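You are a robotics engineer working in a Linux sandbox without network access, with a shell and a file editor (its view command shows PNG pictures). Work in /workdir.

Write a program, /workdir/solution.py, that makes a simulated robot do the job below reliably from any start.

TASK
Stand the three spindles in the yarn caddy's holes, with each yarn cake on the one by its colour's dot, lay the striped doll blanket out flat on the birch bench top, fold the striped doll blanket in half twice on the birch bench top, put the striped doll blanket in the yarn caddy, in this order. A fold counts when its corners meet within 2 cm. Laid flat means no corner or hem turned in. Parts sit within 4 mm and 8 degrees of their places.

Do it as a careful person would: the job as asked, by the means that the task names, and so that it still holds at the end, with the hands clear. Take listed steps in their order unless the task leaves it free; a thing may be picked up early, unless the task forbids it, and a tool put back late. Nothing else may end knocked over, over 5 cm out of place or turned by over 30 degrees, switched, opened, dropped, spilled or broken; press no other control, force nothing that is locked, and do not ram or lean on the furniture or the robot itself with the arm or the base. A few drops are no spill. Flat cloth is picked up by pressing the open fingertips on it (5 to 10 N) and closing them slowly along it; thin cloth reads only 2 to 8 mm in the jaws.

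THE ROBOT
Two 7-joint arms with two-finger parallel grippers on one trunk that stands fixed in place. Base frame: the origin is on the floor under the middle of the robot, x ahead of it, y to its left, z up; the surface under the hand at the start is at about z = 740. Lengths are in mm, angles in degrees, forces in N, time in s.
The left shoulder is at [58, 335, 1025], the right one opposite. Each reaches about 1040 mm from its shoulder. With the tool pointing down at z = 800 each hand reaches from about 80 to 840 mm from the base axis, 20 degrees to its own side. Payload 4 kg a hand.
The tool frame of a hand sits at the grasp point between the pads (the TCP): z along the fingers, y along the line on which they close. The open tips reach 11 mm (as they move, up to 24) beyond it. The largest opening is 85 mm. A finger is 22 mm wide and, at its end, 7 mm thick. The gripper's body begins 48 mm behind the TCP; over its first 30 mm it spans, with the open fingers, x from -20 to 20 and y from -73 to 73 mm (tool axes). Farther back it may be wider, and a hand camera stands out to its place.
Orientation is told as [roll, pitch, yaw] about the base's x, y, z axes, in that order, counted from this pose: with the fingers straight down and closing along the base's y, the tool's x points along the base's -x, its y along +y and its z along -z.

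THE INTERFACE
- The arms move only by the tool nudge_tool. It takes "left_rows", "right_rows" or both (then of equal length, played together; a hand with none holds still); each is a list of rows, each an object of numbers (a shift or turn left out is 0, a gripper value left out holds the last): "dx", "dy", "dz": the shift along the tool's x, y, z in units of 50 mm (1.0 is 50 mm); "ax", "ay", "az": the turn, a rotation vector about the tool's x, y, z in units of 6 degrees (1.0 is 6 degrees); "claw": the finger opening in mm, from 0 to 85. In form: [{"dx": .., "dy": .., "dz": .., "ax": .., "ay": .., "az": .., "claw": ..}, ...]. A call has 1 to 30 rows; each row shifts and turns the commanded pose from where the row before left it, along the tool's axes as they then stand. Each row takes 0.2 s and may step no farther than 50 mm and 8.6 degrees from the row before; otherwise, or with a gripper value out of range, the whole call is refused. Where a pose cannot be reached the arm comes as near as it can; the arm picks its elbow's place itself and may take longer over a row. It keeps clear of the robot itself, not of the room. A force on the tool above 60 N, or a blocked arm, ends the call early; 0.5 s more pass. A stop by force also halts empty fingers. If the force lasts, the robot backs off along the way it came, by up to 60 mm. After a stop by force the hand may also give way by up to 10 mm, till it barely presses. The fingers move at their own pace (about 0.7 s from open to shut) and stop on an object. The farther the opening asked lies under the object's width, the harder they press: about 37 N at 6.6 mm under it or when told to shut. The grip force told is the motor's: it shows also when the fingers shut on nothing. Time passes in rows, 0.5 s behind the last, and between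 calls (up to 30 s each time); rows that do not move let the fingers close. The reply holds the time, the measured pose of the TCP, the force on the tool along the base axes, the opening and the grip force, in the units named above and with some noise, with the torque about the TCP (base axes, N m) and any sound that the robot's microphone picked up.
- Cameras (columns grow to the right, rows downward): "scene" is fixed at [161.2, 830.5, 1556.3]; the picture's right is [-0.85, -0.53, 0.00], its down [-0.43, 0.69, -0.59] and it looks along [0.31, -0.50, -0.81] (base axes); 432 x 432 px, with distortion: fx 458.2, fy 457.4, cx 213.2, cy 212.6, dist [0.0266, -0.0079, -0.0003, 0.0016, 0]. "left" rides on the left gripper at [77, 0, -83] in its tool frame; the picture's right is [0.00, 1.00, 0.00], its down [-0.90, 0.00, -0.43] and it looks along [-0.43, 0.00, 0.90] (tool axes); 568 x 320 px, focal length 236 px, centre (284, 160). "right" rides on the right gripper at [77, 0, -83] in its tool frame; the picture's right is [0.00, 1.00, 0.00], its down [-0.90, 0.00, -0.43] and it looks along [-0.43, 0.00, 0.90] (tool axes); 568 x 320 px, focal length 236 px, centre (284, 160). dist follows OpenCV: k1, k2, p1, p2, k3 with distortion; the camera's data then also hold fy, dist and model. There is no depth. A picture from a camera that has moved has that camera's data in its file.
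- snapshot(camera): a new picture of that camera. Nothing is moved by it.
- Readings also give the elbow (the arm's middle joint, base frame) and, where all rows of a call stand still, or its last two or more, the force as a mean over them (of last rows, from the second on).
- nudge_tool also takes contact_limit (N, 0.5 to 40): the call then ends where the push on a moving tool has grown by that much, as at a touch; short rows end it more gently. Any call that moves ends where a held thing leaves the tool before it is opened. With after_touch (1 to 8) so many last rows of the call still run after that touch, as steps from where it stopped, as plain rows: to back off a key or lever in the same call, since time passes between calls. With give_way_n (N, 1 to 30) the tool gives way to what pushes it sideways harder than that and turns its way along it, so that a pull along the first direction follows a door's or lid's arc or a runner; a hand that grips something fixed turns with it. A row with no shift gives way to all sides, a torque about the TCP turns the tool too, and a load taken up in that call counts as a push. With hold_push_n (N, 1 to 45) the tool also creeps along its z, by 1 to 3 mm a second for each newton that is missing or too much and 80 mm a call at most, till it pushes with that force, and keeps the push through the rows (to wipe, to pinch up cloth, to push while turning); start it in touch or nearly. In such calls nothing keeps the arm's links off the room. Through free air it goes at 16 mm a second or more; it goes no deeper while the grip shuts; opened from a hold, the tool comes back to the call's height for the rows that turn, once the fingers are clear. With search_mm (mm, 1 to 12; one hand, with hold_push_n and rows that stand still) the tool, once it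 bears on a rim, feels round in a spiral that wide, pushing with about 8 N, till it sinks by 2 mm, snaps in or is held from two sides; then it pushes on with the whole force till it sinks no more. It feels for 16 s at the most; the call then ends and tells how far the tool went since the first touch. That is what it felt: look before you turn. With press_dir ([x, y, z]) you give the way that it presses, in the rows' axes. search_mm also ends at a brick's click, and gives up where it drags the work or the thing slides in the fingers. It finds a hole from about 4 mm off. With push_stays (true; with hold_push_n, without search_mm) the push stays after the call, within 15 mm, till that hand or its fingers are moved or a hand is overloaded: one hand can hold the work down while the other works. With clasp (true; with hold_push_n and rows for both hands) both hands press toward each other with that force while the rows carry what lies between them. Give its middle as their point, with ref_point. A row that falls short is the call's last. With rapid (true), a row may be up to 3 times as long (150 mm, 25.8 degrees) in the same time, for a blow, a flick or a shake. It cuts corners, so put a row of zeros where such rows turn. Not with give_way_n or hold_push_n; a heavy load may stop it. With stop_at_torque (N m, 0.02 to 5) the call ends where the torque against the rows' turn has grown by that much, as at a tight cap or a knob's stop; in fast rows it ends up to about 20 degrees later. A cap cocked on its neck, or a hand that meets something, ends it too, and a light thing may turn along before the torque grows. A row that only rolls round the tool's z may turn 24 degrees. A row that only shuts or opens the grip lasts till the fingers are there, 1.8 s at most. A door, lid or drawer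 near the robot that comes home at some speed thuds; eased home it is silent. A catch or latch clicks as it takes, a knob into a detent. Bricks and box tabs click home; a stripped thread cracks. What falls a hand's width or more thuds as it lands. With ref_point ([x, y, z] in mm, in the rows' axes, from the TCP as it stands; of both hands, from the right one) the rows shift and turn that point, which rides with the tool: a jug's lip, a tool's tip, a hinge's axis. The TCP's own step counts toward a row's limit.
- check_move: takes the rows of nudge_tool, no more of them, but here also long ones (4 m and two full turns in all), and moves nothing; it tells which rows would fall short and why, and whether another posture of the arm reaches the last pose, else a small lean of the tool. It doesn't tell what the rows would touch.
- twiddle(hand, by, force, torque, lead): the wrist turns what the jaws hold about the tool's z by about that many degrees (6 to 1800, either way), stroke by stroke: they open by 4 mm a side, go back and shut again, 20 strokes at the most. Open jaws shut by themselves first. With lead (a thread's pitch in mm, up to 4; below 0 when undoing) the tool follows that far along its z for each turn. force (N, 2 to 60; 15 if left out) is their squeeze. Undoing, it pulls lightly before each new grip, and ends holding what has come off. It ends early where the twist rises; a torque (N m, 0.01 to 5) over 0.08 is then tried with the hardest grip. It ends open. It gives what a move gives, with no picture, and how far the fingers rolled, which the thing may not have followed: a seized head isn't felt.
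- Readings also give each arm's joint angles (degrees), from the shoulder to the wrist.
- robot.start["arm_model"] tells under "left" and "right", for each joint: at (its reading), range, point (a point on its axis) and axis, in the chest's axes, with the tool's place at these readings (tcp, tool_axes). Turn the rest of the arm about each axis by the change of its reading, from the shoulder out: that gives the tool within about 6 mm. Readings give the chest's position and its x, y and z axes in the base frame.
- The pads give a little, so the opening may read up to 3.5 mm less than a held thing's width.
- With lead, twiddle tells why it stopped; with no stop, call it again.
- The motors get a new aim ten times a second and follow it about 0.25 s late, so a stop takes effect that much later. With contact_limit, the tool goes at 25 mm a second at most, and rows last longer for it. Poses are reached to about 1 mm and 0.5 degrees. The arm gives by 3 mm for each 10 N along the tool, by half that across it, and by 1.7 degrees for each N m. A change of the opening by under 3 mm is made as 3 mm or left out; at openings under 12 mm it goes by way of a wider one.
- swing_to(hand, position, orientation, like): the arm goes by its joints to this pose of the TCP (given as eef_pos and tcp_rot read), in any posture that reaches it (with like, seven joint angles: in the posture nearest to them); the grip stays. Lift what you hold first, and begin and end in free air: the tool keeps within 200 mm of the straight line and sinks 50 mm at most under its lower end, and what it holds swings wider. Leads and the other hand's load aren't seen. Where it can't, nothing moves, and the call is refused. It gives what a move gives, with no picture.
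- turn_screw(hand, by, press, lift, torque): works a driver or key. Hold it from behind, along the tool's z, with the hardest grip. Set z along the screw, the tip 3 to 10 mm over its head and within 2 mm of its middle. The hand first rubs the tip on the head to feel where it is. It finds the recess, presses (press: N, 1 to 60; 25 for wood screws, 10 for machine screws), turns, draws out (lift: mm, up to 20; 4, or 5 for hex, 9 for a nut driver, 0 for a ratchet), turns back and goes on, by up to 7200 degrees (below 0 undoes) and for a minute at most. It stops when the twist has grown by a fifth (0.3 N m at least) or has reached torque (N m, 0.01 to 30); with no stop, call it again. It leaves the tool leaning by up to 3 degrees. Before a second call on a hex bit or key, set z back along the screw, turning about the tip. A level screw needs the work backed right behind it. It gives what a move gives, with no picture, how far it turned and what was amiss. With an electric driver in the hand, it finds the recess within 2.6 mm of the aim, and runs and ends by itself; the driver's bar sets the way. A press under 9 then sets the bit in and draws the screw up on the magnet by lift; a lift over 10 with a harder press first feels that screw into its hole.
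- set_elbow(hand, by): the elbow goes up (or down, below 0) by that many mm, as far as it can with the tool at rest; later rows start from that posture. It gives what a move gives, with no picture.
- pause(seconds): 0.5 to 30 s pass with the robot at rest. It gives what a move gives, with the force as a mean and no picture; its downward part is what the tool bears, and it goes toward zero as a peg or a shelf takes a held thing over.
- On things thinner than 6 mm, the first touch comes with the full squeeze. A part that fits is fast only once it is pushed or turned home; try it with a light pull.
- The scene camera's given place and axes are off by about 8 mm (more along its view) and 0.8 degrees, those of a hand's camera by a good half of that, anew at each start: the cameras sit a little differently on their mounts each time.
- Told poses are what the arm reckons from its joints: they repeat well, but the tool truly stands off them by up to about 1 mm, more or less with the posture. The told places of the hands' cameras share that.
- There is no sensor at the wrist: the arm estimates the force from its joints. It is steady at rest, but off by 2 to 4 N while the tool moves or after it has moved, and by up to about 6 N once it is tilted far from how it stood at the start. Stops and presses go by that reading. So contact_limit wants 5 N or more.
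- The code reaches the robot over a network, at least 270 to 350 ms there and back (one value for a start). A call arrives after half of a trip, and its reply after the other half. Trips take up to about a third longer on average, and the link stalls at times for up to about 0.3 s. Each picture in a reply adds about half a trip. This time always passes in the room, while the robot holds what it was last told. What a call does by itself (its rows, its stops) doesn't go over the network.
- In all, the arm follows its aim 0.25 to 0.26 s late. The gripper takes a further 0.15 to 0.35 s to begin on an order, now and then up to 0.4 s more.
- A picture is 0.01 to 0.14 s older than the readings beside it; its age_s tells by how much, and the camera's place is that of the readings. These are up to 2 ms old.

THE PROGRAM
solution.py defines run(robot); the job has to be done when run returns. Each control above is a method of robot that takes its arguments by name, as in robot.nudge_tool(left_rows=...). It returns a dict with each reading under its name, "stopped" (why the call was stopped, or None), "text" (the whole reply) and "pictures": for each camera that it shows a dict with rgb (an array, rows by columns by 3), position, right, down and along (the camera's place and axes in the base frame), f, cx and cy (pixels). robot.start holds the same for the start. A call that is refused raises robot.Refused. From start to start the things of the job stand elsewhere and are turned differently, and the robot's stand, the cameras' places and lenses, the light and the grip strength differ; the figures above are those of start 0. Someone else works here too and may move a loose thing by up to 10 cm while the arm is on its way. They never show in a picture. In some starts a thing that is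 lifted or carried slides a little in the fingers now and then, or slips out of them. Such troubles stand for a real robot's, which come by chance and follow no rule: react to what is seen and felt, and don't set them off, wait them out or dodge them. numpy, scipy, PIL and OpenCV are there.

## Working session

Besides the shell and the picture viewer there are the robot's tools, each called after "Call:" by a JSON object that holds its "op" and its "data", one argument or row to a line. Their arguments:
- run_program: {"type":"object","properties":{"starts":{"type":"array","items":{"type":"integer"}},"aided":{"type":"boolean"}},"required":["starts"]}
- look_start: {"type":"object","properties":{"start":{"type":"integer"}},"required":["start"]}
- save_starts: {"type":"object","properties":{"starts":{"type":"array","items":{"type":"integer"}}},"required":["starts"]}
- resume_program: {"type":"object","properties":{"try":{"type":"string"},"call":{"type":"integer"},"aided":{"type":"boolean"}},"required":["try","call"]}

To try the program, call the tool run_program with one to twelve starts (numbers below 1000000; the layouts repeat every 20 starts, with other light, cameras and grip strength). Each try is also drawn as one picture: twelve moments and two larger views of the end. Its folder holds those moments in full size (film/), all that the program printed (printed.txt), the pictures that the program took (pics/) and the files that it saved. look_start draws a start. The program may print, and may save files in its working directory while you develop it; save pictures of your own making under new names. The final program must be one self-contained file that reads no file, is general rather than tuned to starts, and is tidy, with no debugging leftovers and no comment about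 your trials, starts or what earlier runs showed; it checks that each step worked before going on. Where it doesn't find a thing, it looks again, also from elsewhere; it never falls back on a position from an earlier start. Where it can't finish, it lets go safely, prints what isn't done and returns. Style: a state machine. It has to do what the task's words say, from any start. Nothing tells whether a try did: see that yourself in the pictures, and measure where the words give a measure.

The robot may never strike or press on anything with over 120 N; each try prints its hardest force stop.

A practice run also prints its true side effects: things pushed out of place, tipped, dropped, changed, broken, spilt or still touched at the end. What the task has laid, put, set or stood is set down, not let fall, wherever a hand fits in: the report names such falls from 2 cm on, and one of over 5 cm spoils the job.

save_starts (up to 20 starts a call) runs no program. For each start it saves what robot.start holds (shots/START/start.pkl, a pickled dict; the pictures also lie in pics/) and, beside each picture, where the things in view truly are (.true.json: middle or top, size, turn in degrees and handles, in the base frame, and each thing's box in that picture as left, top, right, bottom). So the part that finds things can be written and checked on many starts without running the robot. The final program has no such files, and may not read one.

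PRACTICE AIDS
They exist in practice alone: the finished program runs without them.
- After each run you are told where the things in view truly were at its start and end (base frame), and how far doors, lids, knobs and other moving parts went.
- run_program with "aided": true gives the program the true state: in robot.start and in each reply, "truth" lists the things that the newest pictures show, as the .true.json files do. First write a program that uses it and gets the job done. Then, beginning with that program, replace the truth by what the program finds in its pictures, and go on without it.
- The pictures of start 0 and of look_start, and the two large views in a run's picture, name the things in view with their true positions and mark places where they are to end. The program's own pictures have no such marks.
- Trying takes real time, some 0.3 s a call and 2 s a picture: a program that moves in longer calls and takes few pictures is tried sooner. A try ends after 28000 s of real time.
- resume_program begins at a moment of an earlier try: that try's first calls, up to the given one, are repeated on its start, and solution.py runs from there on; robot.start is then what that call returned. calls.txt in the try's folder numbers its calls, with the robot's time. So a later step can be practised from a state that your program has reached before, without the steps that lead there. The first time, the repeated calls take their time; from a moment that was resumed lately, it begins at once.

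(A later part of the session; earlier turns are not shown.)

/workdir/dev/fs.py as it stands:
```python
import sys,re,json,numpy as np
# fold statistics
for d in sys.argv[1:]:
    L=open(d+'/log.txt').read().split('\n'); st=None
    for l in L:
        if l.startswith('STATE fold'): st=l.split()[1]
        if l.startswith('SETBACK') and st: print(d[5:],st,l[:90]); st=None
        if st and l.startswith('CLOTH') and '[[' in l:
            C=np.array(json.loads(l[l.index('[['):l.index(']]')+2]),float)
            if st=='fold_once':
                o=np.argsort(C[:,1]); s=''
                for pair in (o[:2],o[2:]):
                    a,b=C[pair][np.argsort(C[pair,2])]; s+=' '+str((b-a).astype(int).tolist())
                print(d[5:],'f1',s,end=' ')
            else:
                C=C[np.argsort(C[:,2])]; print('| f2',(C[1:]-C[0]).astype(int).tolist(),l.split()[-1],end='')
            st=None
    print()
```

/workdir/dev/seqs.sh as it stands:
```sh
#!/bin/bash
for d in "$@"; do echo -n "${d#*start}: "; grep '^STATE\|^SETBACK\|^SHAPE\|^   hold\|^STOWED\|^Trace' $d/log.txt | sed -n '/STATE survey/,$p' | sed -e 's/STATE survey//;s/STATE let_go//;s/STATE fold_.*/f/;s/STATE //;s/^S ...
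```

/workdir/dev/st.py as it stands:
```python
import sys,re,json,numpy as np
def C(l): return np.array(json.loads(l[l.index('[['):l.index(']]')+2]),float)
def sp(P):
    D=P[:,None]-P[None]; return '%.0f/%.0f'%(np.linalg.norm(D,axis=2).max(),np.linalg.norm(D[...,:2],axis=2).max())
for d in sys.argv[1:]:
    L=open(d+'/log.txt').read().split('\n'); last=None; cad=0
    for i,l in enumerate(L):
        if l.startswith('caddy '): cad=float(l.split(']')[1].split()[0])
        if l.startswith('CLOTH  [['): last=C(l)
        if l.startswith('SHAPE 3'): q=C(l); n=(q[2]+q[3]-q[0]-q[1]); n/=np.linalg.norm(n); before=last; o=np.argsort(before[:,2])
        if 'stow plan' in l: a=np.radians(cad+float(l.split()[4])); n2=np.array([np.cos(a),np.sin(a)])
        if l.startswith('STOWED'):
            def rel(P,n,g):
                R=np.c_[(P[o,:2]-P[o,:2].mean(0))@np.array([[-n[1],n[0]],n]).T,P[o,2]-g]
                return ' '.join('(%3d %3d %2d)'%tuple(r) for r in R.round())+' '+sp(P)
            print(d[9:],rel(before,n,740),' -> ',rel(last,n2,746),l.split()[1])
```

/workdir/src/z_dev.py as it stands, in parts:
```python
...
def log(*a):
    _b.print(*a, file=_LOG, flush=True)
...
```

Call:
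{"op": "run_program", "data": {
  "starts": [220,221,222,223,224,225,226,227,228,229,230,231],
  "aided": true
}}

```text
start 220: the program ran to its end; ended at 1046 s after 463 calls; force stops 0; side effects: none; picture: runs/047_start220/film.png
truly, at the start (base frame, mm): caddy spindle middle [491.0, 494.0, 752.0], turned 91.0 degrees; yarn cake middle [397.0, 552.0, 766.0], turned -89.0 degrees; caddy spindle middle [490.0, 554.0, 752.0], turned 91.0 degrees; yarn cake middle [395.0, 632.0, 766.0], turned -89.0 degrees; caddy spindle middle [489.0, 614.0, 752.0], turned 91.0 degrees; yarn cake middle [398.0, 472.0, 766.0], turned -89.0 degrees; striped doll blanket middle [447.0, 171.0, 765.0], its own corners [[462.0, 152.0, 743.0], [462.0, 260.0, 743.0], [402.0, 236.0, 758.0], [377.0, 44.0, 743.0]], 26% lying open; birch bench top top [635.0, 455.0, 740.0], turned -90.0 degrees; yarn caddy top [446.0, 553.0, 746.0], turned 91.0 degrees; yarn caddy middle [402.0, 552.0, 756.0], turned 91.0 degrees
truly, at the end (base frame, mm): caddy spindle middle [282.0, 630.0, 793.0], turned -130.0 degrees; yarn cake middle [285.0, 471.0, 790.0], turned -97.0 degrees; caddy spindle middle [284.0, 551.0, 793.0], turned -154.0 degrees; yarn cake middle [284.0, 551.0, 790.0], turned -90.0 degrees; caddy spindle middle [285.0, 470.0, 793.0], turned 42.0 degrees; yarn cake middle [282.0, 630.0, 790.0], turned -53.0 degrees; striped doll blanket middle [453.0, 551.0, 762.0], its own corners [[509.0, 489.0, 748.0], [504.0, 477.0, 762.0], [519.0, 477.0, 754.0], [518.0, 475.0, 749.0]], 24% lying open; birch bench top top [635.0, 455.0, 740.0], turned -90.0 degrees; yarn caddy top [446.0, 553.0, 746.0], turned 91.0 degrees; yarn caddy middle [402.0, 552.0,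 756.0], turned 91.0 degrees
Setback: a move ended early: out of reach
The job is done.

start 221: the program ran to its end; ended at 478 s after 203 calls; force stops 0; side effects: none; picture: runs/047_start221/film.png
truly, at the start (base frame, mm): caddy spindle middle [575.0, 413.0, 752.0], turned 64.0 degrees; yarn cake middle [518.0, 508.0, 766.0], turned -116.0 degrees; caddy spindle middle [602.0, 467.0, 752.0], turned 64.0 degrees; yarn cake middle [554.0, 580.0, 766.0], turned -116.0 degrees; caddy spindle middle [629.0, 520.0, 752.0], turned 64.0 degrees; yarn cake middle [483.0, 437.0, 766.0], turned -116.0 degrees; striped doll blanket middle [397.0, 121.0, 765.0], its own corners [[412.0, 102.0, 743.0], [412.0, 210.0, 743.0], [352.0, 186.0, 758.0], [327.0, -6.0, 743.0]], 26% lying open; birch bench top top [585.0, 405.0, 740.0], turned -90.0 degrees; yarn caddy top [562.0, 487.0, 746.0], turned 64.0 degrees; yarn caddy middle [523.0, 506.0, 756.0], turned 64.0 degrees; orange jumper middle [613.0, -187.0, 769.0], its own corners (two of the hem, then the upper outer ends) [[719.0, -194.0, 744.0], [515.0, -257.0, 743.0], [559.0, -198.0, 743.0], [610.0, -136.0, 743.0]], the middle of its top edge [644.0, -241.0, 741.0], 17% lying open
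truly, at the end (base frame, mm): caddy spindle middle [453.0, 631.0, 793.0], turned -130.0 degrees; yarn cake middle [381.0, 488.0, 790.0], turned -116.0 degrees; caddy spindle middle [417.0, 559.0, 793.0], turned -150.0 degrees; yarn cake middle [418.0, 560.0, 790.0], turned -116.0 degrees; caddy spindle middle [382.0, 488.0, 793.0], turned -160.0 degrees; yarn cake middle [455.0, 631.0, 790.0], turned -87.0 degrees; striped doll blanket middle [554.0, 480.0, 760.0], its own corners [[568.0, 386.0, 753.0], [586.0, 380.0, 751.0], [575.0, 386.0, 762.0], [569.0, 385.0, 748.0]], 26% lying open; birch bench top top [585.0, 405.0, 740.0], turned -90.0 degrees; yarn caddy top [562.0, 487.0, 746.0], turned 64.0 degrees; yarn caddy middle [523.0, 506.0, 756.0], turned 64.0 degrees; orange jumper middle [613.0, -187.0, 769.0], its own corners (two of the hem, then the upper outer ends) [[719.0, -194.0, 744.0], [515.0, -257.0, 743.0], [559.0, -198.0, 743.0], [610.0, -136.0, 743.0]], the middle of its top edge [644.0, -241.0, 741.0], 17% lying open
The job is done.

start 222: the program ran to its end; ended at 2782 s after 1135 calls; force stops 0; side effects: none; picture: runs/047_start222/film.png
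truly, at the start (base frame, mm): caddy spindle middle [598.0, 674.0, 752.0], turned 156.0 degrees; yarn cake middle [505.0, 613.0, 766.0], turned -24.0 degrees; caddy spindle middle [544.0, 699.0, 752.0], turned 156.0 degrees; yarn cake middle [432.0, 646.0, 766.0], turned -24.0 degrees; caddy spindle middle [489.0, 723.0, 752.0], turned 156.0 degrees; yarn cake middle [578.0, 580.0, 766.0], turned -24.0 degrees; striped doll blanket middle [447.0, 170.0, 765.0], its own corners [[462.0, 151.0, 743.0], [462.0, 260.0, 743.0], [402.0, 236.0, 758.0], [377.0, 44.0, 743.0]], 26% lying open; birch bench top top [635.0, 455.0, 740.0], turned -90.0 degrees; yarn caddy top [525.0, 658.0, 746.0], turned 156.0 degrees; yarn caddy middle [507.0, 618.0, 756.0], turned 156.0 degrees; orange jumper middle [663.0, -137.0, 769.0], its own corners (two of the hem, then the upper outer ends) [[769.0, -144.0, 744.0], [565.0, -208.0, 743.0], [609.0, -148.0, 743.0], [660.0, -86.0, 743.0]], the middle of its top edge [694.0, -192.0, 741.0], 17% lying open
truly, at the end (base frame, mm): caddy spindle middle [459.0, 510.0, 793.0], turned 19.0 degrees; yarn cake middle [530.0, 477.0, 790.0], turned -46.0 degrees; caddy spindle middle [531.0, 477.0, 793.0], turned 9.0 degrees; yarn cake middle [458.0, 511.0, 790.0], turned -35.0 degrees; caddy spindle middle [386.0, 544.0, 793.0], turned -150.0 degrees; yarn cake middle [386.0, 545.0, 790.0], turned -5.0 degrees; striped doll blanket middle [407.0, 87.0, 749.0], its own corners [[464.0, 35.0, 743.0], [434.0, 299.0, 748.0], [552.0, 10.0, 743.0], [398.0, -44.0, 742.0]], 56% lying open; birch bench top top [635.0, 455.0, 740.0], turned -90.0 degrees; yarn caddy top [525.0, 658.0, 746.0], turned 156.0 degrees; yarn caddy middle [507.0, 618.0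, 756.0], turned 156.0 degrees
Setback: a pose is out of reach
Setback: a pose is out of reach
Setback: the arm finds no way: it found no way there; nothing moved
Setback: a move ended early: stopped in row 14 (right hand): the held thing left the tool; the commanded pose is now the measured one
Setback: a pose is out of reach
Setback: the arm finds no way: it found no way there; nothing moved
Setback: the fingers have missed the cloth
Setback: a pose is out of reach
Setback: a move ended early: stopped in row 3 (right hand): the held thing left the tool; the commanded pose is now the measured one
Not done: lay the blanket out flat; fold it in half twice; put it in the caddy.

start 223: the program ran to its end; ended at 445 s after 204 calls; force stops 0; side effects: none; picture: runs/047_start223/film.png
truly, at the start (base frame, mm): caddy spindle middle [554.0, 400.0, 752.0], turned 108.0 degrees; yarn cake middle [446.0, 428.0, 766.0], turned -72.0 degrees; caddy spindle middle [535.0, 457.0, 752.0], turned 108.0 degrees; yarn cake middle [422.0, 505.0, 766.0], turned -72.0 degrees; caddy spindle middle [517.0, 514.0, 752.0], turned 108.0 degrees; yarn cake middle [471.0, 352.0, 766.0], turned -72.0 degrees; striped doll blanket middle [397.0, 20.0, 765.0], its own corners [[412.0, 1.0, 743.0], [412.0, 110.0, 743.0], [352.0, 86.0, 758.0], [327.0, -106.0, 743.0]], 26% lying open; birch bench top top [585.0, 305.0, 740.0], turned -90.0 degrees; yarn caddy top [493.0, 444.0, 746.0], turned 108.0 degrees; yarn caddy middle [451.0, 430.0, 756.0], turned 108.0 degrees
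truly, at the end (base frame, mm): caddy spindle middle [339.0, 394.0, 793.0], turned 40.0 degrees; yarn cake middle [365.0, 318.0, 790.0], turned -87.0 degrees; caddy spindle middle [314.0, 469.0, 793.0], turned 176.0 degrees; yarn cake middle [339.0, 394.0, 790.0], turned -87.0 degrees; caddy spindle middle [364.0, 318.0, 793.0], turned 23.0 degrees; yarn cake middle [314.0, 470.0, 790.0], turned -57.0 degrees; striped doll blanket middle [497.0, 437.0, 761.0], its own corners [[576.0, 380.0, 749.0], [585.0, 388.0, 749.0], [575.0, 387.0, 767.0], [560.0, 379.0, 749.0]], 25% lying open; birch bench top top [585.0, 305.0, 740.0], turned -90.0 degrees; yarn caddy top [493.0, 444.0, 746.0], turned 108.0 degrees; yarn caddy middle [451.0, 430.0, 756.0], turned 108.0 degrees; orange jumper middle [613.0, -287.0, 769.0], its own corners (two of the hem, then the upper outer ends) [[719.0, -294.0, 744.0], [515.0, -358.0, 743.0], [559.0, -298.0, 743.0], [610.0, -236.0, 743.0]], the middle of its top edge [644.0, -342.0, 741.0], 17% lying open
The job is done.

start 224: the program ran to its end; ended at 432 s after 187 calls; force stops 0; side effects: none; picture: runs/047_start224/film.png
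truly, at the start (base frame, mm): caddy spindle middle [650.0, 542.0, 752.0], turned 125.0 degrees; yarn cake middle [539.0, 538.0, 766.0], turned -55.0 degrees; caddy spindle middle [616.0, 591.0, 752.0], turned 125.0 degrees; yarn cake middle [493.0, 604.0, 766.0], turned -55.0 degrees; caddy spindle middle [582.0, 641.0, 752.0], turned 125.0 degrees; yarn cake middle [584.0, 472.0, 766.0], turned -55.0 degrees; striped doll blanket middle [497.0, 121.0, 765.0], its own corners [[512.0, 102.0, 743.0], [512.0, 210.0, 743.0], [452.0, 186.0, 758.0], [427.0, -6.0, 743.0]], 26% lying open; birch bench top top [685.0, 405.0, 740.0], turned -90.0 degrees; yarn caddy top [579.0, 566.0, 746.0], turned 125.0 degrees; yarn caddy middle [543.0, 541.0, 756.0], turned 125.0 degrees
truly, at the end (base frame, mm): caddy spindle middle [485.0, 407.0, 793.0], turned 13.0 degrees; yarn cake middle [485.0, 406.0, 790.0], turned -71.0 degrees; caddy spindle middle [440.0, 474.0, 793.0], turned -163.0 degrees; yarn cake middle [440.0, 474.0, 790.0], turned -71.0 degrees; caddy spindle middle [394.0, 539.0, 793.0], turned -152.0 degrees; yarn cake middle [395.0, 538.0, 790.0], turned -40.0 degrees; striped doll blanket middle [584.0, 560.0, 762.0], its own corners [[663.0, 529.0, 749.0], [673.0, 529.0, 765.0], [679.0, 531.0, 749.0], [675.0, 524.0, 749.0]], 25% lying open; birch bench top top [685.0, 405.0, 740.0], turned -90.0 degrees; yarn caddy top [574.0, 564.0, 746.0], turned 124.0 degrees; yarn caddy middle [537.0, 540.0, 756.0], turned 124.0 degrees
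The job is done.

start 225: the program ran to its end; ended at 1667 s after 667 calls; force stops 0; side effects: none; picture: runs/047_start225/film.png
truly, at the start (base frame, mm): caddy spindle middle [504.0, 314.0, 752.0], turned 67.0 degrees; yarn cake middle [441.0, 406.0, 766.0], turned -113.0 degrees; caddy spindle middle [527.0, 369.0, 752.0], turned 67.0 degrees; yarn cake middle [473.0, 480.0, 766.0], turned -113.0 degrees; caddy spindle middle [551.0, 424.0, 752.0], turned 67.0 degrees; yarn cake middle [410.0, 332.0, 766.0], turned -113.0 degrees; striped doll blanket middle [397.0, 20.0, 765.0], its own corners [[412.0, 1.0, 743.0], [412.0, 110.0, 743.0], [352.0, 86.0, 758.0], [327.0, -106.0, 743.0]], 26% lying open; birch bench top top [585.0, 305.0, 740.0], turned -90.0 degrees; yarn caddy top [486.0, 387.0, 746.0], turned 67.0 degrees; yarn caddy middle [446.0, 404.0, 756.0], turned 67.0 degrees
truly, at the end (base frame, mm): caddy spindle middle [369.0, 525.0, 793.0], turned -160.0 degrees; yarn cake middle [306.0, 377.0, 790.0], turned -107.0 degrees; caddy spindle middle [338.0, 451.0, 793.0], turned -180.0 degrees; yarn cake middle [339.0, 451.0, 790.0], turned -113.0 degrees; caddy spindle middle [306.0, 377.0, 793.0], turned 21.0 degrees; yarn cake middle [369.0, 524.0, 790.0], turned -83.0 degrees; striped doll blanket middle [493.0, 372.0, 763.0], its own corners [[516.0, 279.0, 776.0], [511.0, 275.0, 769.0], [498.0, 285.0, 749.0], [514.0, 287.0, 790.0]], 24% lying open; birch bench top top [585.0, 305.0, 740.0], turned -90.0 degrees; yarn caddy top [486.0, 387.0, 746.0], turned 67.0 degrees; yarn caddy middle [446.0, 404.0, 756.0], turned 67.0 degrees; orange jumper middle [613.0, -287.0, 769.0], its own corners (two of the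 hem, then the upper outer ends) [[719.0, -294.0, 744.0], [515.0, -358.0, 743.0], [559.0, -298.0, 743.0], [610.0, -236.0, 743.0]], the middle of its top edge [644.0, -342.0, 741.0], 17% lying open
Setback: the fingers have missed the cloth
Setback: the blanket has slipped
Setback: the blanket has slipped
The job is done.

start 226: the program ran to its end; ended at 475 s after 204 calls; force stops 0; side effects: none; picture: runs/047_start226/film.png
truly, at the start (base frame, mm): caddy spindle middle [526.0, 688.0, 752.0], turned 163.0 degrees; yarn cake middle [442.0, 616.0, 766.0], turned -17.0 degrees; caddy spindle middle [469.0, 706.0, 752.0], turned 163.0 degrees; yarn cake middle [365.0, 640.0, 766.0], turned -17.0 degrees; caddy spindle middle [412.0, 723.0, 752.0], turned 163.0 degrees; yarn cake middle [518.0, 593.0, 766.0], turned -17.0 degrees; striped doll blanket middle [447.0, 170.0, 765.0], its own corners [[462.0, 151.0, 743.0], [462.0, 260.0, 743.0], [402.0, 236.0, 758.0], [377.0, 44.0, 743.0]], 26% lying open; birch bench top top [635.0, 455.0, 740.0], turned -90.0 degrees; yarn caddy top [456.0, 663.0, 746.0], turned 163.0 degrees; yarn caddy middle [443.0, 621.0, 756.0], turned 163.0 degrees; orange jumper middle [663.0, -137.0, 769.0], its own corners (two of the hem, then the upper outer ends) [[769.0, -144.0, 744.0], [565.0, -208.0, 743.0], [609.0, -148.0, 743.0], [660.0, -86.0, 743.0]], the middle of its top edge [694.0, -192.0, 741.0], 17% lying open
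truly, at the end (base frame, mm): caddy spindle middle [408.0, 508.0, 793.0], turned 30.0 degrees; yarn cake middle [485.0, 485.0, 790.0], turned -32.0 degrees; caddy spindle middle [484.0, 484.0, 793.0], turned 18.0 degrees; yarn cake middle [408.0, 509.0, 790.0], turned -32.0 degrees; caddy spindle middle [332.0, 532.0, 793.0], turned -150.0 degrees; yarn cake middle [332.0, 533.0, 790.0], turned -17.0 degrees; striped doll blanket middle [467.0, 660.0, 761.0], its own corners [[554.0, 700.0, 749.0], [558.0, 698.0, 753.0], [552.0, 693.0, 766.0], [557.0, 692.0, 749.0]], 25% lying open; birch bench top top [635.0, 455.0, 740.0], turned -90.0 degrees; yarn caddy top [456.0, 663.0, 746.0], turned 163.0 degrees; yarn caddy middle [443.0, 621.0, 756.0], turned 163.0 degrees
The job is done.

start 227: the program ran to its end; ended at 510 s after 208 calls; force stops 0; side effects: none; picture: runs/047_start227/film.png
truly, at the start (base frame, mm): caddy spindle middle [519.0, 712.0, 752.0], turned -158.0 degrees; yarn cake middle [499.0, 603.0, 766.0], turned 22.0 degrees; caddy spindle middle [463.0, 689.0, 752.0], turned -158.0 degrees; yarn cake middle [425.0, 572.0, 766.0], turned 22.0 degrees; caddy spindle middle [408.0, 666.0, 752.0], turned -158.0 degrees; yarn cake middle [573.0, 633.0, 766.0], turned 22.0 degrees; striped doll blanket middle [447.0, 171.0, 765.0], its own corners [[462.0, 152.0, 743.0], [462.0, 260.0, 743.0], [402.0, 236.0, 758.0], [377.0, 44.0, 743.0]], 26% lying open; birch bench top top [635.0, 455.0, 740.0], turned -90.0 degrees; yarn caddy top [480.0, 648.0, 746.0], turned -158.0 degrees; yarn caddy middle [497.0, 607.0, 756.0], turned -158.0 degrees; orange jumper middle [663.0, -137.0, 769.0], its own corners (two of the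 hem, then the upper outer ends) [[769.0, -144.0, 744.0], [565.0, -207.0, 743.0], [609.0, -148.0, 743.0], [660.0, -86.0, 743.0]], the middle of its top edge [694.0, -191.0, 741.0], 17% lying open
truly, at the end (base frame, mm): caddy spindle middle [615.0, 529.0, 793.0], turned 0.0 degrees; yarn cake middle [616.0, 529.0, 790.0], turned 7.0 degrees; caddy spindle middle [541.0, 497.0, 793.0], turned 11.0 degrees; yarn cake middle [541.0, 496.0, 790.0], turned 7.0 degrees; caddy spindle middle [467.0, 468.0, 793.0], turned 18.0 degrees; yarn cake middle [466.0, 467.0, 790.0], turned 8.0 degrees; striped doll blanket middle [470.0, 649.0, 761.0], its own corners [[404.0, 692.0, 748.0], [397.0, 702.0, 775.0], [393.0, 695.0, 754.0], [393.0, 709.0, 752.0]], 25% lying open; birch bench top top [635.0, 455.0, 740.0], turned -90.0 degrees; yarn caddy top [480.0, 648.0, 746.0], turned -158.0 degrees; yarn caddy middle [497.0, 607.0, 756.0], turned -158.0 degrees
The job is done.

start 228: the program ran to its end; ended at 882 s after 399 calls; force stops 0; side effects: none; picture: runs/047_start228/film.png
truly, at the start (base frame, mm): caddy spindle middle [578.0, 372.0, 752.0], turned 93.0 degrees; yarn cake middle [482.0, 428.0, 766.0], turned -87.0 degrees; caddy spindle middle [575.0, 432.0, 752.0], turned 93.0 degrees; yarn cake middle [478.0, 508.0, 766.0], turned -87.0 degrees; caddy spindle middle [572.0, 492.0, 752.0], turned 93.0 degrees; yarn cake middle [485.0, 348.0, 766.0], turned -87.0 degrees; striped doll blanket middle [397.0, 21.0, 765.0], its own corners [[412.0, 2.0, 743.0], [412.0, 110.0, 743.0], [352.0, 86.0, 758.0], [327.0, -106.0, 743.0]], 26% lying open; birch bench top top [585.0, 305.0, 740.0], turned -90.0 degrees; yarn caddy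 top [531.0, 430.0, 746.0], turned 93.0 degrees; yarn caddy middle [487.0, 428.0, 756.0], turned 93.0 degrees
truly, at the end (base frame, mm): caddy spindle middle [365.0, 503.0, 793.0], turned -160.0 degrees; yarn cake middle [374.0, 344.0, 790.0], turned -99.0 degrees; caddy spindle middle [369.0, 423.0, 793.0], turned 179.0 degrees; yarn cake middle [369.0, 424.0, 790.0], turned -88.0 degrees; caddy spindle middle [373.0, 343.0, 793.0], turned 20.0 degrees; yarn cake middle [365.0, 503.0, 790.0], turned -66.0 degrees; striped doll blanket middle [532.0, 428.0, 762.0], its own corners [[594.0, 360.0, 769.0], [562.0, 368.0, 748.0], [588.0, 360.0, 753.0], [605.0, 360.0, 757.0]], 25% lying open; birch bench top top [585.0, 305.0, 740.0], turned -90.0 degrees; yarn caddy top [531.0, 430.0, 746.0], turned 93.0 degrees; yarn caddy middle [487.0, 428.0, 756.0], turned 93.0 degrees; orange jumper middle [613.0, -287.0, 769.0], its own corners (two of the hem, then the upper outer ends) [[719.0, -294.0, 744.0], [515.0, -357.0, 743.0], [559.0, -298.0, 743.0], [610.0, -236.0, 743.0]], the middle of its top edge [644.0, -341.0, 741.0], 17% lying open
Setback: the blanket is out of reach
Setback: the blanket is out of reach
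Setback: the blanket is out of reach
Setback: the blanket is out of reach
Setback: the blanket is out of reach
Setback: the blanket is out of reach
Setback: the blanket is out of reach
Setback: the blanket is out of reach
Setback: the blanket is out of reach
Setback: the blanket is out of reach
Setback: the blanket is out of reach
Setback: the blanket is out of reach
Setback: the blanket is out of reach
Setback: the blanket is out of reach
Setback: the blanket is out of reach
Setback: the blanket is out of reach
Setback: the blanket is out of reach
Setback: the blanket is out of reach
Setback: the blanket is out of reach
Setback: the blanket is out of reach
Setback: the blanket is out of reach
Setback: the blanket is out of reach
Setback: the blanket is out of reach
Setback: the blanket is out of reach
Setback: the blanket is out of reach
Setback: the blanket is out of reach
Setback: the blanket is out of reach
Setback: the blanket is out of reach
Setback: the blanket is out of reach
Setback: the blanket is out of reach
Setback: the blanket is out of reach
Setback: the blanket is out of reach
Setback: the blanket is out of reach
Not done: lay the blanket out flat; fold it in half twice; put it in the caddy.

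start 229: the program ran to its end; ended at 1338 s after 550 calls; force stops 0; side effects: none; picture: runs/047_start229/film.png
truly, at the start (base frame, mm): caddy spindle middle [398.0, 497.0, 752.0], turned -175.0 degrees; yarn cake middle [346.0, 399.0, 766.0], turned 5.0 degrees; caddy spindle middle [339.0, 492.0, 752.0], turned -175.0 degrees; yarn cake middle [267.0, 393.0, 766.0], turned 5.0 degrees; caddy spindle middle [279.0, 487.0, 752.0], turned -175.0 degrees; yarn cake middle [426.0, 406.0, 766.0], turned 5.0 degrees; striped doll blanket middle [397.0, -29.0, 765.0], its own corners [[412.0, -48.0, 743.0], [412.0, 60.0, 743.0], [352.0, 36.0, 758.0], [327.0, -156.0, 743.0]], 26% lying open; birch bench top top [585.0, 255.0, 740.0], turned -90.0 degrees; yarn caddy top [342.0, 448.0, 746.0], turned -175.0 degrees; yarn caddy middle [346.0, 404.0, 756.0], turned -175.0 degrees
truly, at the end (base frame, mm): caddy spindle middle [435.0, 293.0, 793.0], turned 0.0 degrees; yarn cake middle [346.0, 399.0, 766.0], turned 5.0 degrees; caddy spindle middle [355.0, 286.0, 793.0], turned 10.0 degrees; yarn cake middle [267.0, 393.0, 766.0], turned 5.0 degrees; caddy spindle middle [302.0, 595.0, 763.0], turned 179.0 degrees; yarn cake middle [426.0, 406.0, 766.0], turned 5.0 degrees; striped doll blanket middle [397.0, -29.0, 765.0], its own corners [[412.0, -48.0, 743.0], [412.0, 60.0, 743.0], [352.0, 36.0, 758.0], [327.0, -156.0, 743.0]], 26% lying open; birch bench top top [585.0, 255.0, 740.0], turned -90.0 degrees; yarn caddy top [342.0, 448.0, 746.0], turned -175.0 degrees; yarn caddy middle [346.0, 404.0, 756.0], turned -175.0 degrees; orange jumper middle [613.0, -337.0, 769.0], its own corners (two of the hem, then the upper outer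 ends) [[719.0, -344.0, 744.0], [515.0, -407.0, 743.0], [559.0, -348.0, 743.0], [610.0, -286.0, 743.0]], the middle of its top edge [644.0, -391.0, 741.0], 17% lying open
Setback: the views of the caddy disagree
Setback: the views of the caddy disagree
Setback: the views of the caddy disagree
Setback: the spindle is not where it was seen
Setback: the spindle is not where it was seen
Setback: the views of the caddy disagree
Setback: the caddy does not show
Setback: the spindle is not where it was seen
Setback: the views of the caddy disagree
Setback: the caddy does not show
Setback: the views of the caddy disagree
Setback: the views of the caddy disagree
Setback: the views of the caddy disagree
Setback: the views of the caddy disagree
Setback: the views of the caddy disagree
Setback: the views of the caddy disagree
Setback: the views of the caddy disagree
Setback: the views of the caddy disagree
Setback: the views of the caddy disagree
Setback: the views of the caddy disagree
Setback: the views of the caddy disagree
Setback: the views of the caddy disagree
Setback: the views of the caddy disagree
Setback: the views of the caddy disagree
Setback: the views of the caddy disagree
Setback: the views of the caddy disagree
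Setback: the views of the caddy disagree
Setback: the spindle is not where it was seen
Setback: the views of the caddy disagree
Setback: the caddy's marks do not show well
Setback: the views of the caddy disagree
Setback: the caddy's marks do not show well
Setback: the caddy's marks do not show well
Setback: the views of the caddy disagree
Not done: stand the spindles in the holes; put each cake on its spindle; lay the blanket out flat; fold it in half twice; put it in the caddy.

start 230: the program ran to its end; ended at 960 s after 394 calls; force stops 0; side effects: none; picture: runs/047_start230/film.png
truly, at the start (base frame, mm): caddy spindle middle [451.0, 552.0, 752.0], turned -132.0 degrees; yarn cake middle [481.0, 445.0, 766.0], turned 48.0 degrees; caddy spindle middle [411.0, 507.0, 752.0], turned -132.0 degrees; yarn cake middle [427.0, 385.0, 766.0], turned 48.0 degrees; caddy spindle middle [371.0, 462.0, 752.0], turned -132.0 degrees; yarn cake middle [534.0, 504.0, 766.0], turned 48.0 degrees; striped doll blanket middle [447.0, 20.0, 765.0], its own corners [[462.0, 1.0, 743.0], [462.0, 110.0, 743.0], [402.0, 86.0, 758.0], [377.0, -106.0, 743.0]], 26% lying open; birch bench top top [635.0, 305.0, 740.0], turned -90.0 degrees; yarn caddy top [444.0, 477.0, 746.0], turned -132.0 degrees; yarn caddy middle [477.0, 448.0, 756.0], turned -132.0 degrees
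truly, at the end (base frame, mm): caddy spindle middle [618.0, 430.0, 793.0], turned -10.0 degrees; yarn cake middle [618.0, 430.0, 790.0], turned 48.0 degrees; caddy spindle middle [565.0, 370.0, 793.0], turned -10.0 degrees; yarn cake middle [566.0, 370.0, 790.0], turned 44.0 degrees; caddy spindle middle [512.0, 309.0, 793.0], turned -9.0 degrees; yarn cake middle [512.0, 309.0, 790.0], turned 18.0 degrees; striped doll blanket middle [443.0, 487.0, 761.0], its own corners [[447.0, 586.0, 749.0], [448.0, 582.0, 758.0], [450.0, 577.0, 770.0], [448.0, 570.0, 748.0]], 25% lying open; birch bench top top [635.0, 305.0, 740.0], turned -90.0 degrees; yarn caddy top [444.0, 477.0, 746.0], turned -132.0 degrees; yarn caddy middle [477.0, 448.0, 756.0], turned -132.0 degrees
Setback: a move ended early: stopped in row 3 (right hand): the held thing left the tool; the commanded pose is now the measured one
The job is done.

start 231: the program ran to its end; ended at 451 s after 202 calls; force stops 0; side effects: none; picture: runs/047_start231/film.png
truly, at the start (base frame, mm): caddy spindle middle [301.0, 485.0, 752.0], turned -90.0 degrees; yarn cake middle [395.0, 425.0, 766.0], turned 90.0 degrees; caddy spindle middle [301.0, 425.0, 752.0], turned -90.0 degrees; yarn cake middle [395.0, 345.0, 766.0], turned 90.0 degrees; caddy spindle middle [301.0, 365.0, 752.0], turned -90.0 degrees; yarn cake middle [395.0, 505.0, 766.0], turned 90.0 degrees; striped doll blanket middle [397.0, 20.0, 765.0], its own corners [[412.0, 1.0, 743.0], [412.0, 110.0, 743.0], [352.0, 86.0, 758.0], [327.0, -106.0, 743.0]], 26% lying open; birch bench top top [585.0, 305.0, 740.0], turned -90.0 degrees; yarn caddy top [346.0, 425.0, 746.0], turned -90.0 degrees; yarn caddy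 middle [390.0, 425.0, 756.0], turned -90.0 degrees
truly, at the end (base frame, mm): caddy spindle middle [508.0, 506.0, 793.0], turned -147.0 degrees; yarn cake middle [507.0, 506.0, 790.0], turned 90.0 degrees; caddy spindle middle [508.0, 424.0, 793.0], turned 14.0 degrees; yarn cake middle [509.0, 424.0, 790.0], turned 104.0 degrees; caddy spindle middle [508.0, 345.0, 793.0], turned 0.0 degrees; yarn cake middle [508.0, 344.0, 790.0], turned 60.0 degrees; striped doll blanket middle [352.0, 421.0, 762.0], its own corners [[402.0, 350.0, 749.0], [403.0, 349.0, 766.0], [416.0, 348.0, 755.0], [421.0, 350.0, 749.0]], 24% lying open; birch bench top top [585.0, 305.0, 740.0], turned -90.0 degrees; yarn caddy top [346.0, 425.0, 746.0], turned -90.0 degrees; yarn caddy middle [390.0, 425.0, 756.0], turned -90.0 degrees; orange jumper middle [613.0, -287.0, 769.0], its own corners (two of the hem, then the upper outer ends) [[719.0, -294.0, 744.0], [515.0, -358.0, 743.0], [559.0, -298.0, 743.0], [610.0, -236.0, 743.0]], the middle of its top edge [644.0, -342.0, 741.0], 17% lying open
The job is done.
```

```bash
cd /workdir; cat > dev/rep.sh <<'EOF'
#!/bin/bash
for d in "$@"; do dev/seqs.sh $d | cut -c1-260; sed '/STATE survey/,$d' $d/log.txt | grep '^SETBACK\|^Trace' | cut -c1-150 | uniq -c; python3 dev/fs.py $d | tr -d ',' | sed -E 's/[0-9]+_start[0-9]+//g' | cut -c1-330; python3 dev/st.py $d 2>/dev/null | cut -c9-; done
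EOF
chmod +x dev/rep.sh; R=$(ls -d runs/* | tail -1 | cut -d_ -f1); dev/rep.sh ${R}_*
```

```text
220:  h157 S1 f S2 f h0 h0 !(out of reach) h0 h233 h0 h0 h0 h0 h0 h336 h183 S1 f S2 f S3 stow True start inspect 
 f1  [0 -1 11] [-1 -4 7] | f2 [[3 -20 4] [-1 -1 6] [-1 -1 15]] 22.3/20. f1  [2 -7 9] [-5 -8 9] | f2 [[1 -8 5] [4 -7 10] [3 6 15]] 17.3/14.1
 (  3  -2  3) ( -5  -2  8) ( -5   1 13) (  8   2 18) 17/14  ->  (  3  10  2) ( -5  -5  3) ( -6  -3  8) (  9  -2 16) 19/17 True
221:  h157 h194 S1 f S2 f S3 stow True start inspect 
 f1  [3 2 12] [-2 -2 10] | f2 [[2 1 5] [3 -15 7] [2 -1 15]] 16.8/16.0
 (  4  -2  3) (  5   0  8) (-11   1 10) (  3   0 18) 17/16  ->  (  5  -2  2) (  7  -1  7) (-12   1  5) (  0   2 16) 19/19 True
222:  h158 S1 f S2 f S3 stow h0 h0 !(a pose is out of reach) h0 h0 h0 h0 h0 !(a pose is out of reach) h0 h139 h0 !(the arm finds no way: it found no way there; nothing moved) h0 !slip h0 h0 h175 h189 S1 f S2 f h0 h0 h0 !(a pose is out of reach) h0 h200 h191 S1
 f1  [0 -4 11] [0 -5 12] | f2 [[-1 -4 5] [-2 -10 10] [-1 4 17]] 17.5/14. f1  [3 4 5] [6 2 5] | f2 [[27 -201 0] [30 -197 5] [38 -200 13]] 204.0/203. f1  [1 4 13] [1 -2 9] | f2 [[-22 191 0] [-1 3 7] [8 -3 10]] 196.6/196. f1  [81 -3 8] [67 -7 11] | f2 [[11 17 3] [82 -3 8] [79 3 17]] 82.4/82. f1  [1 -4 5] [-7 -6 7] | f2 [[1 -5 5] [5
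223:  h158 h203 S1 f S2 f S3 stow True start inspect 
 f1  [-1 -8 7] [-13 -10 5] | f2 [[-1 -7 6] [5 -19 7] [15 -10 16]] 24.1/19.6
 (  9  -5  3) (  2  -6  9) (-10   0 10) ( -1  10 19) 24/20  ->  ( 15   0  3) ( -1  -4  3) (-12   1  3) ( -2   3 21) 27/27 True
224:  h158 S1 f S2 f S3 stow True start inspect 
 f1  [1 -2 11] [-7 -7 9] | f2 [[-1 -3 5] [3 -11 8] [6 -1 18]] 19.0/11.4
 (  4  -2  3) (  1  -3  8) ( -7   1 11) (  3   4 21) 19/11  ->  (  7   6  3) (  0  -5  3) ( -7  -1  3) ( -1   0 19) 19/16 True
225:  h160 h180 S1 f h0 !(the fingers have missed the cloth) h0 h144 h0 h0 h0 h0 h0 h0 h0 h0 h0 h182 h194 S1 f S2 f S3 stow !(the blanket has slipped) S3 stow !(the blanket has slipped) h0 h0 h0 h143 h193 S1 f S2 f S3 stow True start inspect 
 f1  [68 1 16] [64 -7 22]  f1  [87 -2 10] [63 -4 10] | f2 [[16 10 6] [85 -6 10] [93 1 16]] 94.4/93. f1  [5 -7 8] [-5 -9 6] | f2 [[4 -6 4] [9 -7 10] [9 2 17]] 19.3/11.4
 (  2  -6  3) ( -3  -1  7) ( -4   4 13) (  5   3 20) 19/11  ->  ( 12  -1  3) ( -4  -5 23) ( -7   0 30) ( -2   7 44) 44/19 True
226:  h161 h194 S1 f S2 f S3 stow True start inspect 
 f1  [2 -5 7] [-11 -8 10] | f2 [[1 -5 5] [1 -8 10] [9 4 16]] 18.8/14.4
 (  2  -3  3) ( -3  -2  8) ( -6  -2 13) (  6   6 19) 19/14  ->  (  3  -3  3) ( -4   2  3) ( -3  -2  7) (  4   2 20) 18/9 True
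227:  h158 h185 S1 f S2 f S3 stow True start inspect 
 f1  [2 -5 10] [-5 -8 5] | f2 [[39 -3 10] [1 -6 10] [9 0 21]] 40.4/39.1
 (  3 -12  3) ( -2  27 13) ( -3 -11 13) (  2  -3 24) 40/39  ->  (  4  10  2) ( -5   3  8) (  0 -10  6) (  1  -2 29) 30/20 True
228:  h158 h183 S1 f S2 f h0 h0 h193 S1 f S2 f S3 stow False !(the blanket is out of reach) False !(the blanket is out of reach) False !(the blanket is out of reach) False !(the blanket is out of reach) False !(the blanket is out of reach) False !(the blanket 
 f1  [71 -4 12] [76 -5 7] | f2 [[76 -19 8] [14 -3 10] [36 -10 14]] 78.7/78. f1  [0 -1 5] [-1 -5 5] | f2 [[0 -2 5] [4 -13 12] [4 0 16]] 18.1/13.6
 (  4  -1  3) (  2  -2  8) ( -9   1 15) (  3   2 19) 18/14  ->  ( 25   7  2) ( -1  -2  7) (-18  -3 11) ( -7  -2 23) 45/44 False
 (  4  -1  3) (  2  -2  8) ( -9   1 15) (  3   2 19) 18/14  ->  ( 25   7  2) ( -1  -2  7) (-18  -3 11) ( -7  -2 23) 45/44 False
 (  4  -1  3) (  2  -2  8) ( -9   1 15) (  3   2 19) 18/14  ->  ( 25   7  2) ( -1  -2  7) (-18  -3 11) ( -7  -2 23) 45/44 False
 (  4  -1  3) (  2  -2  8) ( -9   1 15) (  3   2 19) 18/14  ->  ( 25   7  2) ( -1  -2  7) (-18  -3 11) ( -7  -2 23) 45/44 False
 (  4  -1  3) (  2  -2  8) ( -9   1 15) (  3   2 19) 18/14  ->  ( 25   7  2) ( -1  -2  7) (-18  -3 11) ( -7  -2 23) 45/44 False
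 (  4  -1  3) (  2  -2  8) ( -9   1 15) (  3   2 19) 18/14  ->  ( 25   7  2) ( -1  -2  7) (-18  -3 11) ( -7  -2 23) 45/44 False
 (  4  -1  3) (  2  -2  8) ( -9   1 15) (  3   2 19) 18/14  ->  ( 25   7  2) ( -1  -2  7) (-18  -3 11) ( -7  -2 23) 45/44 False
 (  4  -1  3) (  2  -2  8) ( -9   1 15) (  3   2 19) 18/14  ->  ( 25   7  2) ( -1  -2  7) (-18  -3 11) ( -7  -2 23) 45/44 False
 (  4  -1  3) (  2  -2  8) ( -9   1 15) (  3   2 19) 18/14  ->  ( 25   7  2) ( -1  -2  7) (-18  -3 11) ( -7  -2 23) 45/44 False
 (  4  -1  3) (  2  -2  8) ( -9   1 15) (  3   2 19) 18/14  ->  ( 25   7  2) ( -1  -2  7) (-18  -3 11) ( -7  -2 23) 45/44 False
 (  4  -1  3) (  2  -2  8) ( -9   1 15) (  3   2 19) 18/14  ->  ( 25   7  2) ( -1  -2  7) (-18  -3 11) ( -7  -2 23) 45/44 False
 (  4  -1  3) (  2  -2  8) ( -9   1 15) (  3   2 19) 18/14  ->  ( 25   7  2) ( -1  -2  7) (-18  -3 11) ( -7  -2 23) 45/44 False
 (  4  -1  3) (  2  -2  8) ( -9   1 15) (  3   2 19) 18/14  ->  ( 25   7  2) ( -1  -2  7) (-18  -3 11) ( -7  -2 23) 45/44 False
 (  4  -1  3) (  2  -2  8) ( -9   1 15) (  3   2 19) 18/14  ->  ( 25   7  2) ( -1  -2  7) (-18  -3 11) ( -7  -2 23) 45/44 False
 (  4  -1  3) (  2  -2  8) ( -9   1 15) (  3   2 19) 18/14  ->  ( 25   7  2) ( -1  -2  7) (-18  -3 11) ( -7  -2 23) 45/44 False
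 (  4  -1  3) (  2  -2  8) ( -9   1 15) (  3   2 19) 18/14  ->  ( 25   7  2) ( -1  -2  7) (-18  -3 11) ( -7  -2 23) 45/44 False
 (  4  -1  3) (  2  -2  8) ( -9   1 15) (  3   2 19) 18/14  ->  ( 25   7  2) ( -1  -2  7) (-18  -3 11) ( -7  -2 23) 45/44 False
 (  4  -1  3) (  2  -2  8) ( -9   1 15) (  3   2 19) 18/14  ->  ( 25   7  2) ( -1  -2  7) (-18  -3 11) ( -7  -2 23) 45/44 False
 (  4  -1  3) (  2  -2  8) ( -9   1 15) (  3   2 19) 18/14  ->  ( 25   7  2) ( -1  -2  7) (-18  -3 11) ( -7  -2 23) 45/44 False
 (  4  -1  3) (  2  -2  8) ( -9   1 15) (  3   2 19) 18/14  ->  ( 25   7  2) ( -1  -2  7) (-18  -3 11) ( -7  -2 23) 45/44 False
 (  4  -1  3) (  2  -2  8) ( -9   1 15) (  3   2 19) 18/14  ->  ( 25   7  2) ( -1  -2  7) (-18  -3 11) ( -7  -2 23) 45/44 False
 (  4  -1  3) (  2  -2  8) ( -9   1 15) (  3   2 19) 18/14  ->  ( 25   7  2) ( -1  -2  7) (-18  -3 11) ( -7  -2 23) 45/44 False
 (  4  -1  3) (  2  -2  8) ( -9   1 15) (  3   2 19) 18/14  ->  ( 25   7  2) ( -1  -2  7) (-18  -3 11) ( -7  -2 23) 45/44 False
 (  4  -1  3) (  2  -2  8) ( -9   1 15) (  3   2 19) 18/14  ->  ( 25   7  2) ( -1  -2  7) (-18  -3 11) ( -7  -2 23) 45/44 False
 (  4  -1  3) (  2  -2  8) ( -9   1 15) (  3   2 19) 18/14  ->  ( 25   7  2) ( -1  -2  7) (-18  -3 11) ( -7  -2 23) 45/44 False
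 (  4  -1  3) (  2  -2  8) ( -9   1 15) (  3   2 19) 18/14  ->  ( 25   7  2) ( -1  -2  7) (-18  -3 11) ( -7  -2 23) 45/44 False
 (  4  -1  3) (  2  -2  8) ( -9   1 15) (  3   2 19) 18/14  ->  ( 25   7  2) ( -1  -2  7) (-18  -3 11) ( -7  -2 23) 45/44 False
 (  4  -1  3) (  2  -2  8) ( -9   1 15) (  3   2 19) 18/14  ->  ( 25   7  2) ( -1  -2  7) (-18  -3 11) ( -7  -2 23) 45/44 False
 (  4  -1  3) (  2  -2  8) ( -9   1 15) (  3   2 19) 18/14  ->  ( 25   7  2) ( -1  -2  7) (-18  -3 11) ( -7  -2 23) 45/44 False
 (  4  -1  3) (  2  -2  8) ( -9   1 15) (  3   2 19) 18/14  ->  ( 25   7  2) ( -1  -2  7) (-18  -3 11) ( -7  -2 23) 45/44 False
 (  4  -1  3) (  2  -2  8) ( -9   1 15) (  3   2 19) 18/14  ->  ( 25   7  2) ( -1  -2  7) (-18  -3 11) ( -7  -2 23) 45/44 False
 (  4  -1  3) (  2  -2  8) ( -9   1 15) (  3   2 19) 18/14  ->  ( 25   7  2) ( -1  -2  7) (-18  -3 11) ( -7  -2 23) 45/44 False
 (  4  -1  3) (  2  -2  8) ( -9   1 15) (  3   2 19) 18/14  ->  ( 25   7  2) ( -1  -2  7) (-18  -3 11) ( -7  -2 23) 45/44 False
229: 
      3 SETBACK the views of the caddy disagree
      2 SETBACK the spindle is not where it was seen
      1 SETBACK the views of the caddy disagree
      1 SETBACK the caddy does not show
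      1 SETBACK the spindle is not where it was seen
      1 SETBACK the views of the caddy disagree
      1 SETBACK the caddy does not show
     17 SETBACK the views of the caddy disagree
      1 SETBACK the spindle is not where it was seen
      1 SETBACK the views of the caddy disagree
      1 SETBACK the caddy's marks do not show well
      1 SETBACK the views of the caddy disagree
      2 SETBACK the caddy's marks do not show well
      1 SETBACK the views of the caddy disagree

230:  h158 S1 f h190 h204 S1 f h218 S1 f h191 !slip h189 h195 S1 f h214 S1 f S2 f S3 stow True start inspect 
 f1  [-1 -10 10] [-22 -15 4]  f1  [7 -9 7] [-11 -16 10]  f1  [-1 -11 9] [-15 -15 11]  f1  [6 -11 7] [-12 -14 10]  f1  [8 -9 10] [-8 -12 12] | f2 [[7 -9 5] [9 -10 10] [16 -4 17]] 23.7/16.5
 (  6  -7  3) ( -3  -1  8) ( -4   1 13) (  1   8 20) 24/16  ->  (  6   7  2) ( -6  -5  3) ( -2  -2 12) (  2   0 24) 23/16 True
231:  h155 h185 S1 f S2 f S3 stow True start inspect 
 f1  [1 -3 9] [-1 -6 11] | f2 [[0 -3 6] [5 -1 11] [2 13 16]] 20.7/16.1
 ( -2  -2  3) ( -5  -2  9) ( -3   3 14) ( 11   0 19) 21/16  ->  (  8   1  3) (-11   1  3) ( -5  -1  9) (  8   0 20) 25/19 True
```

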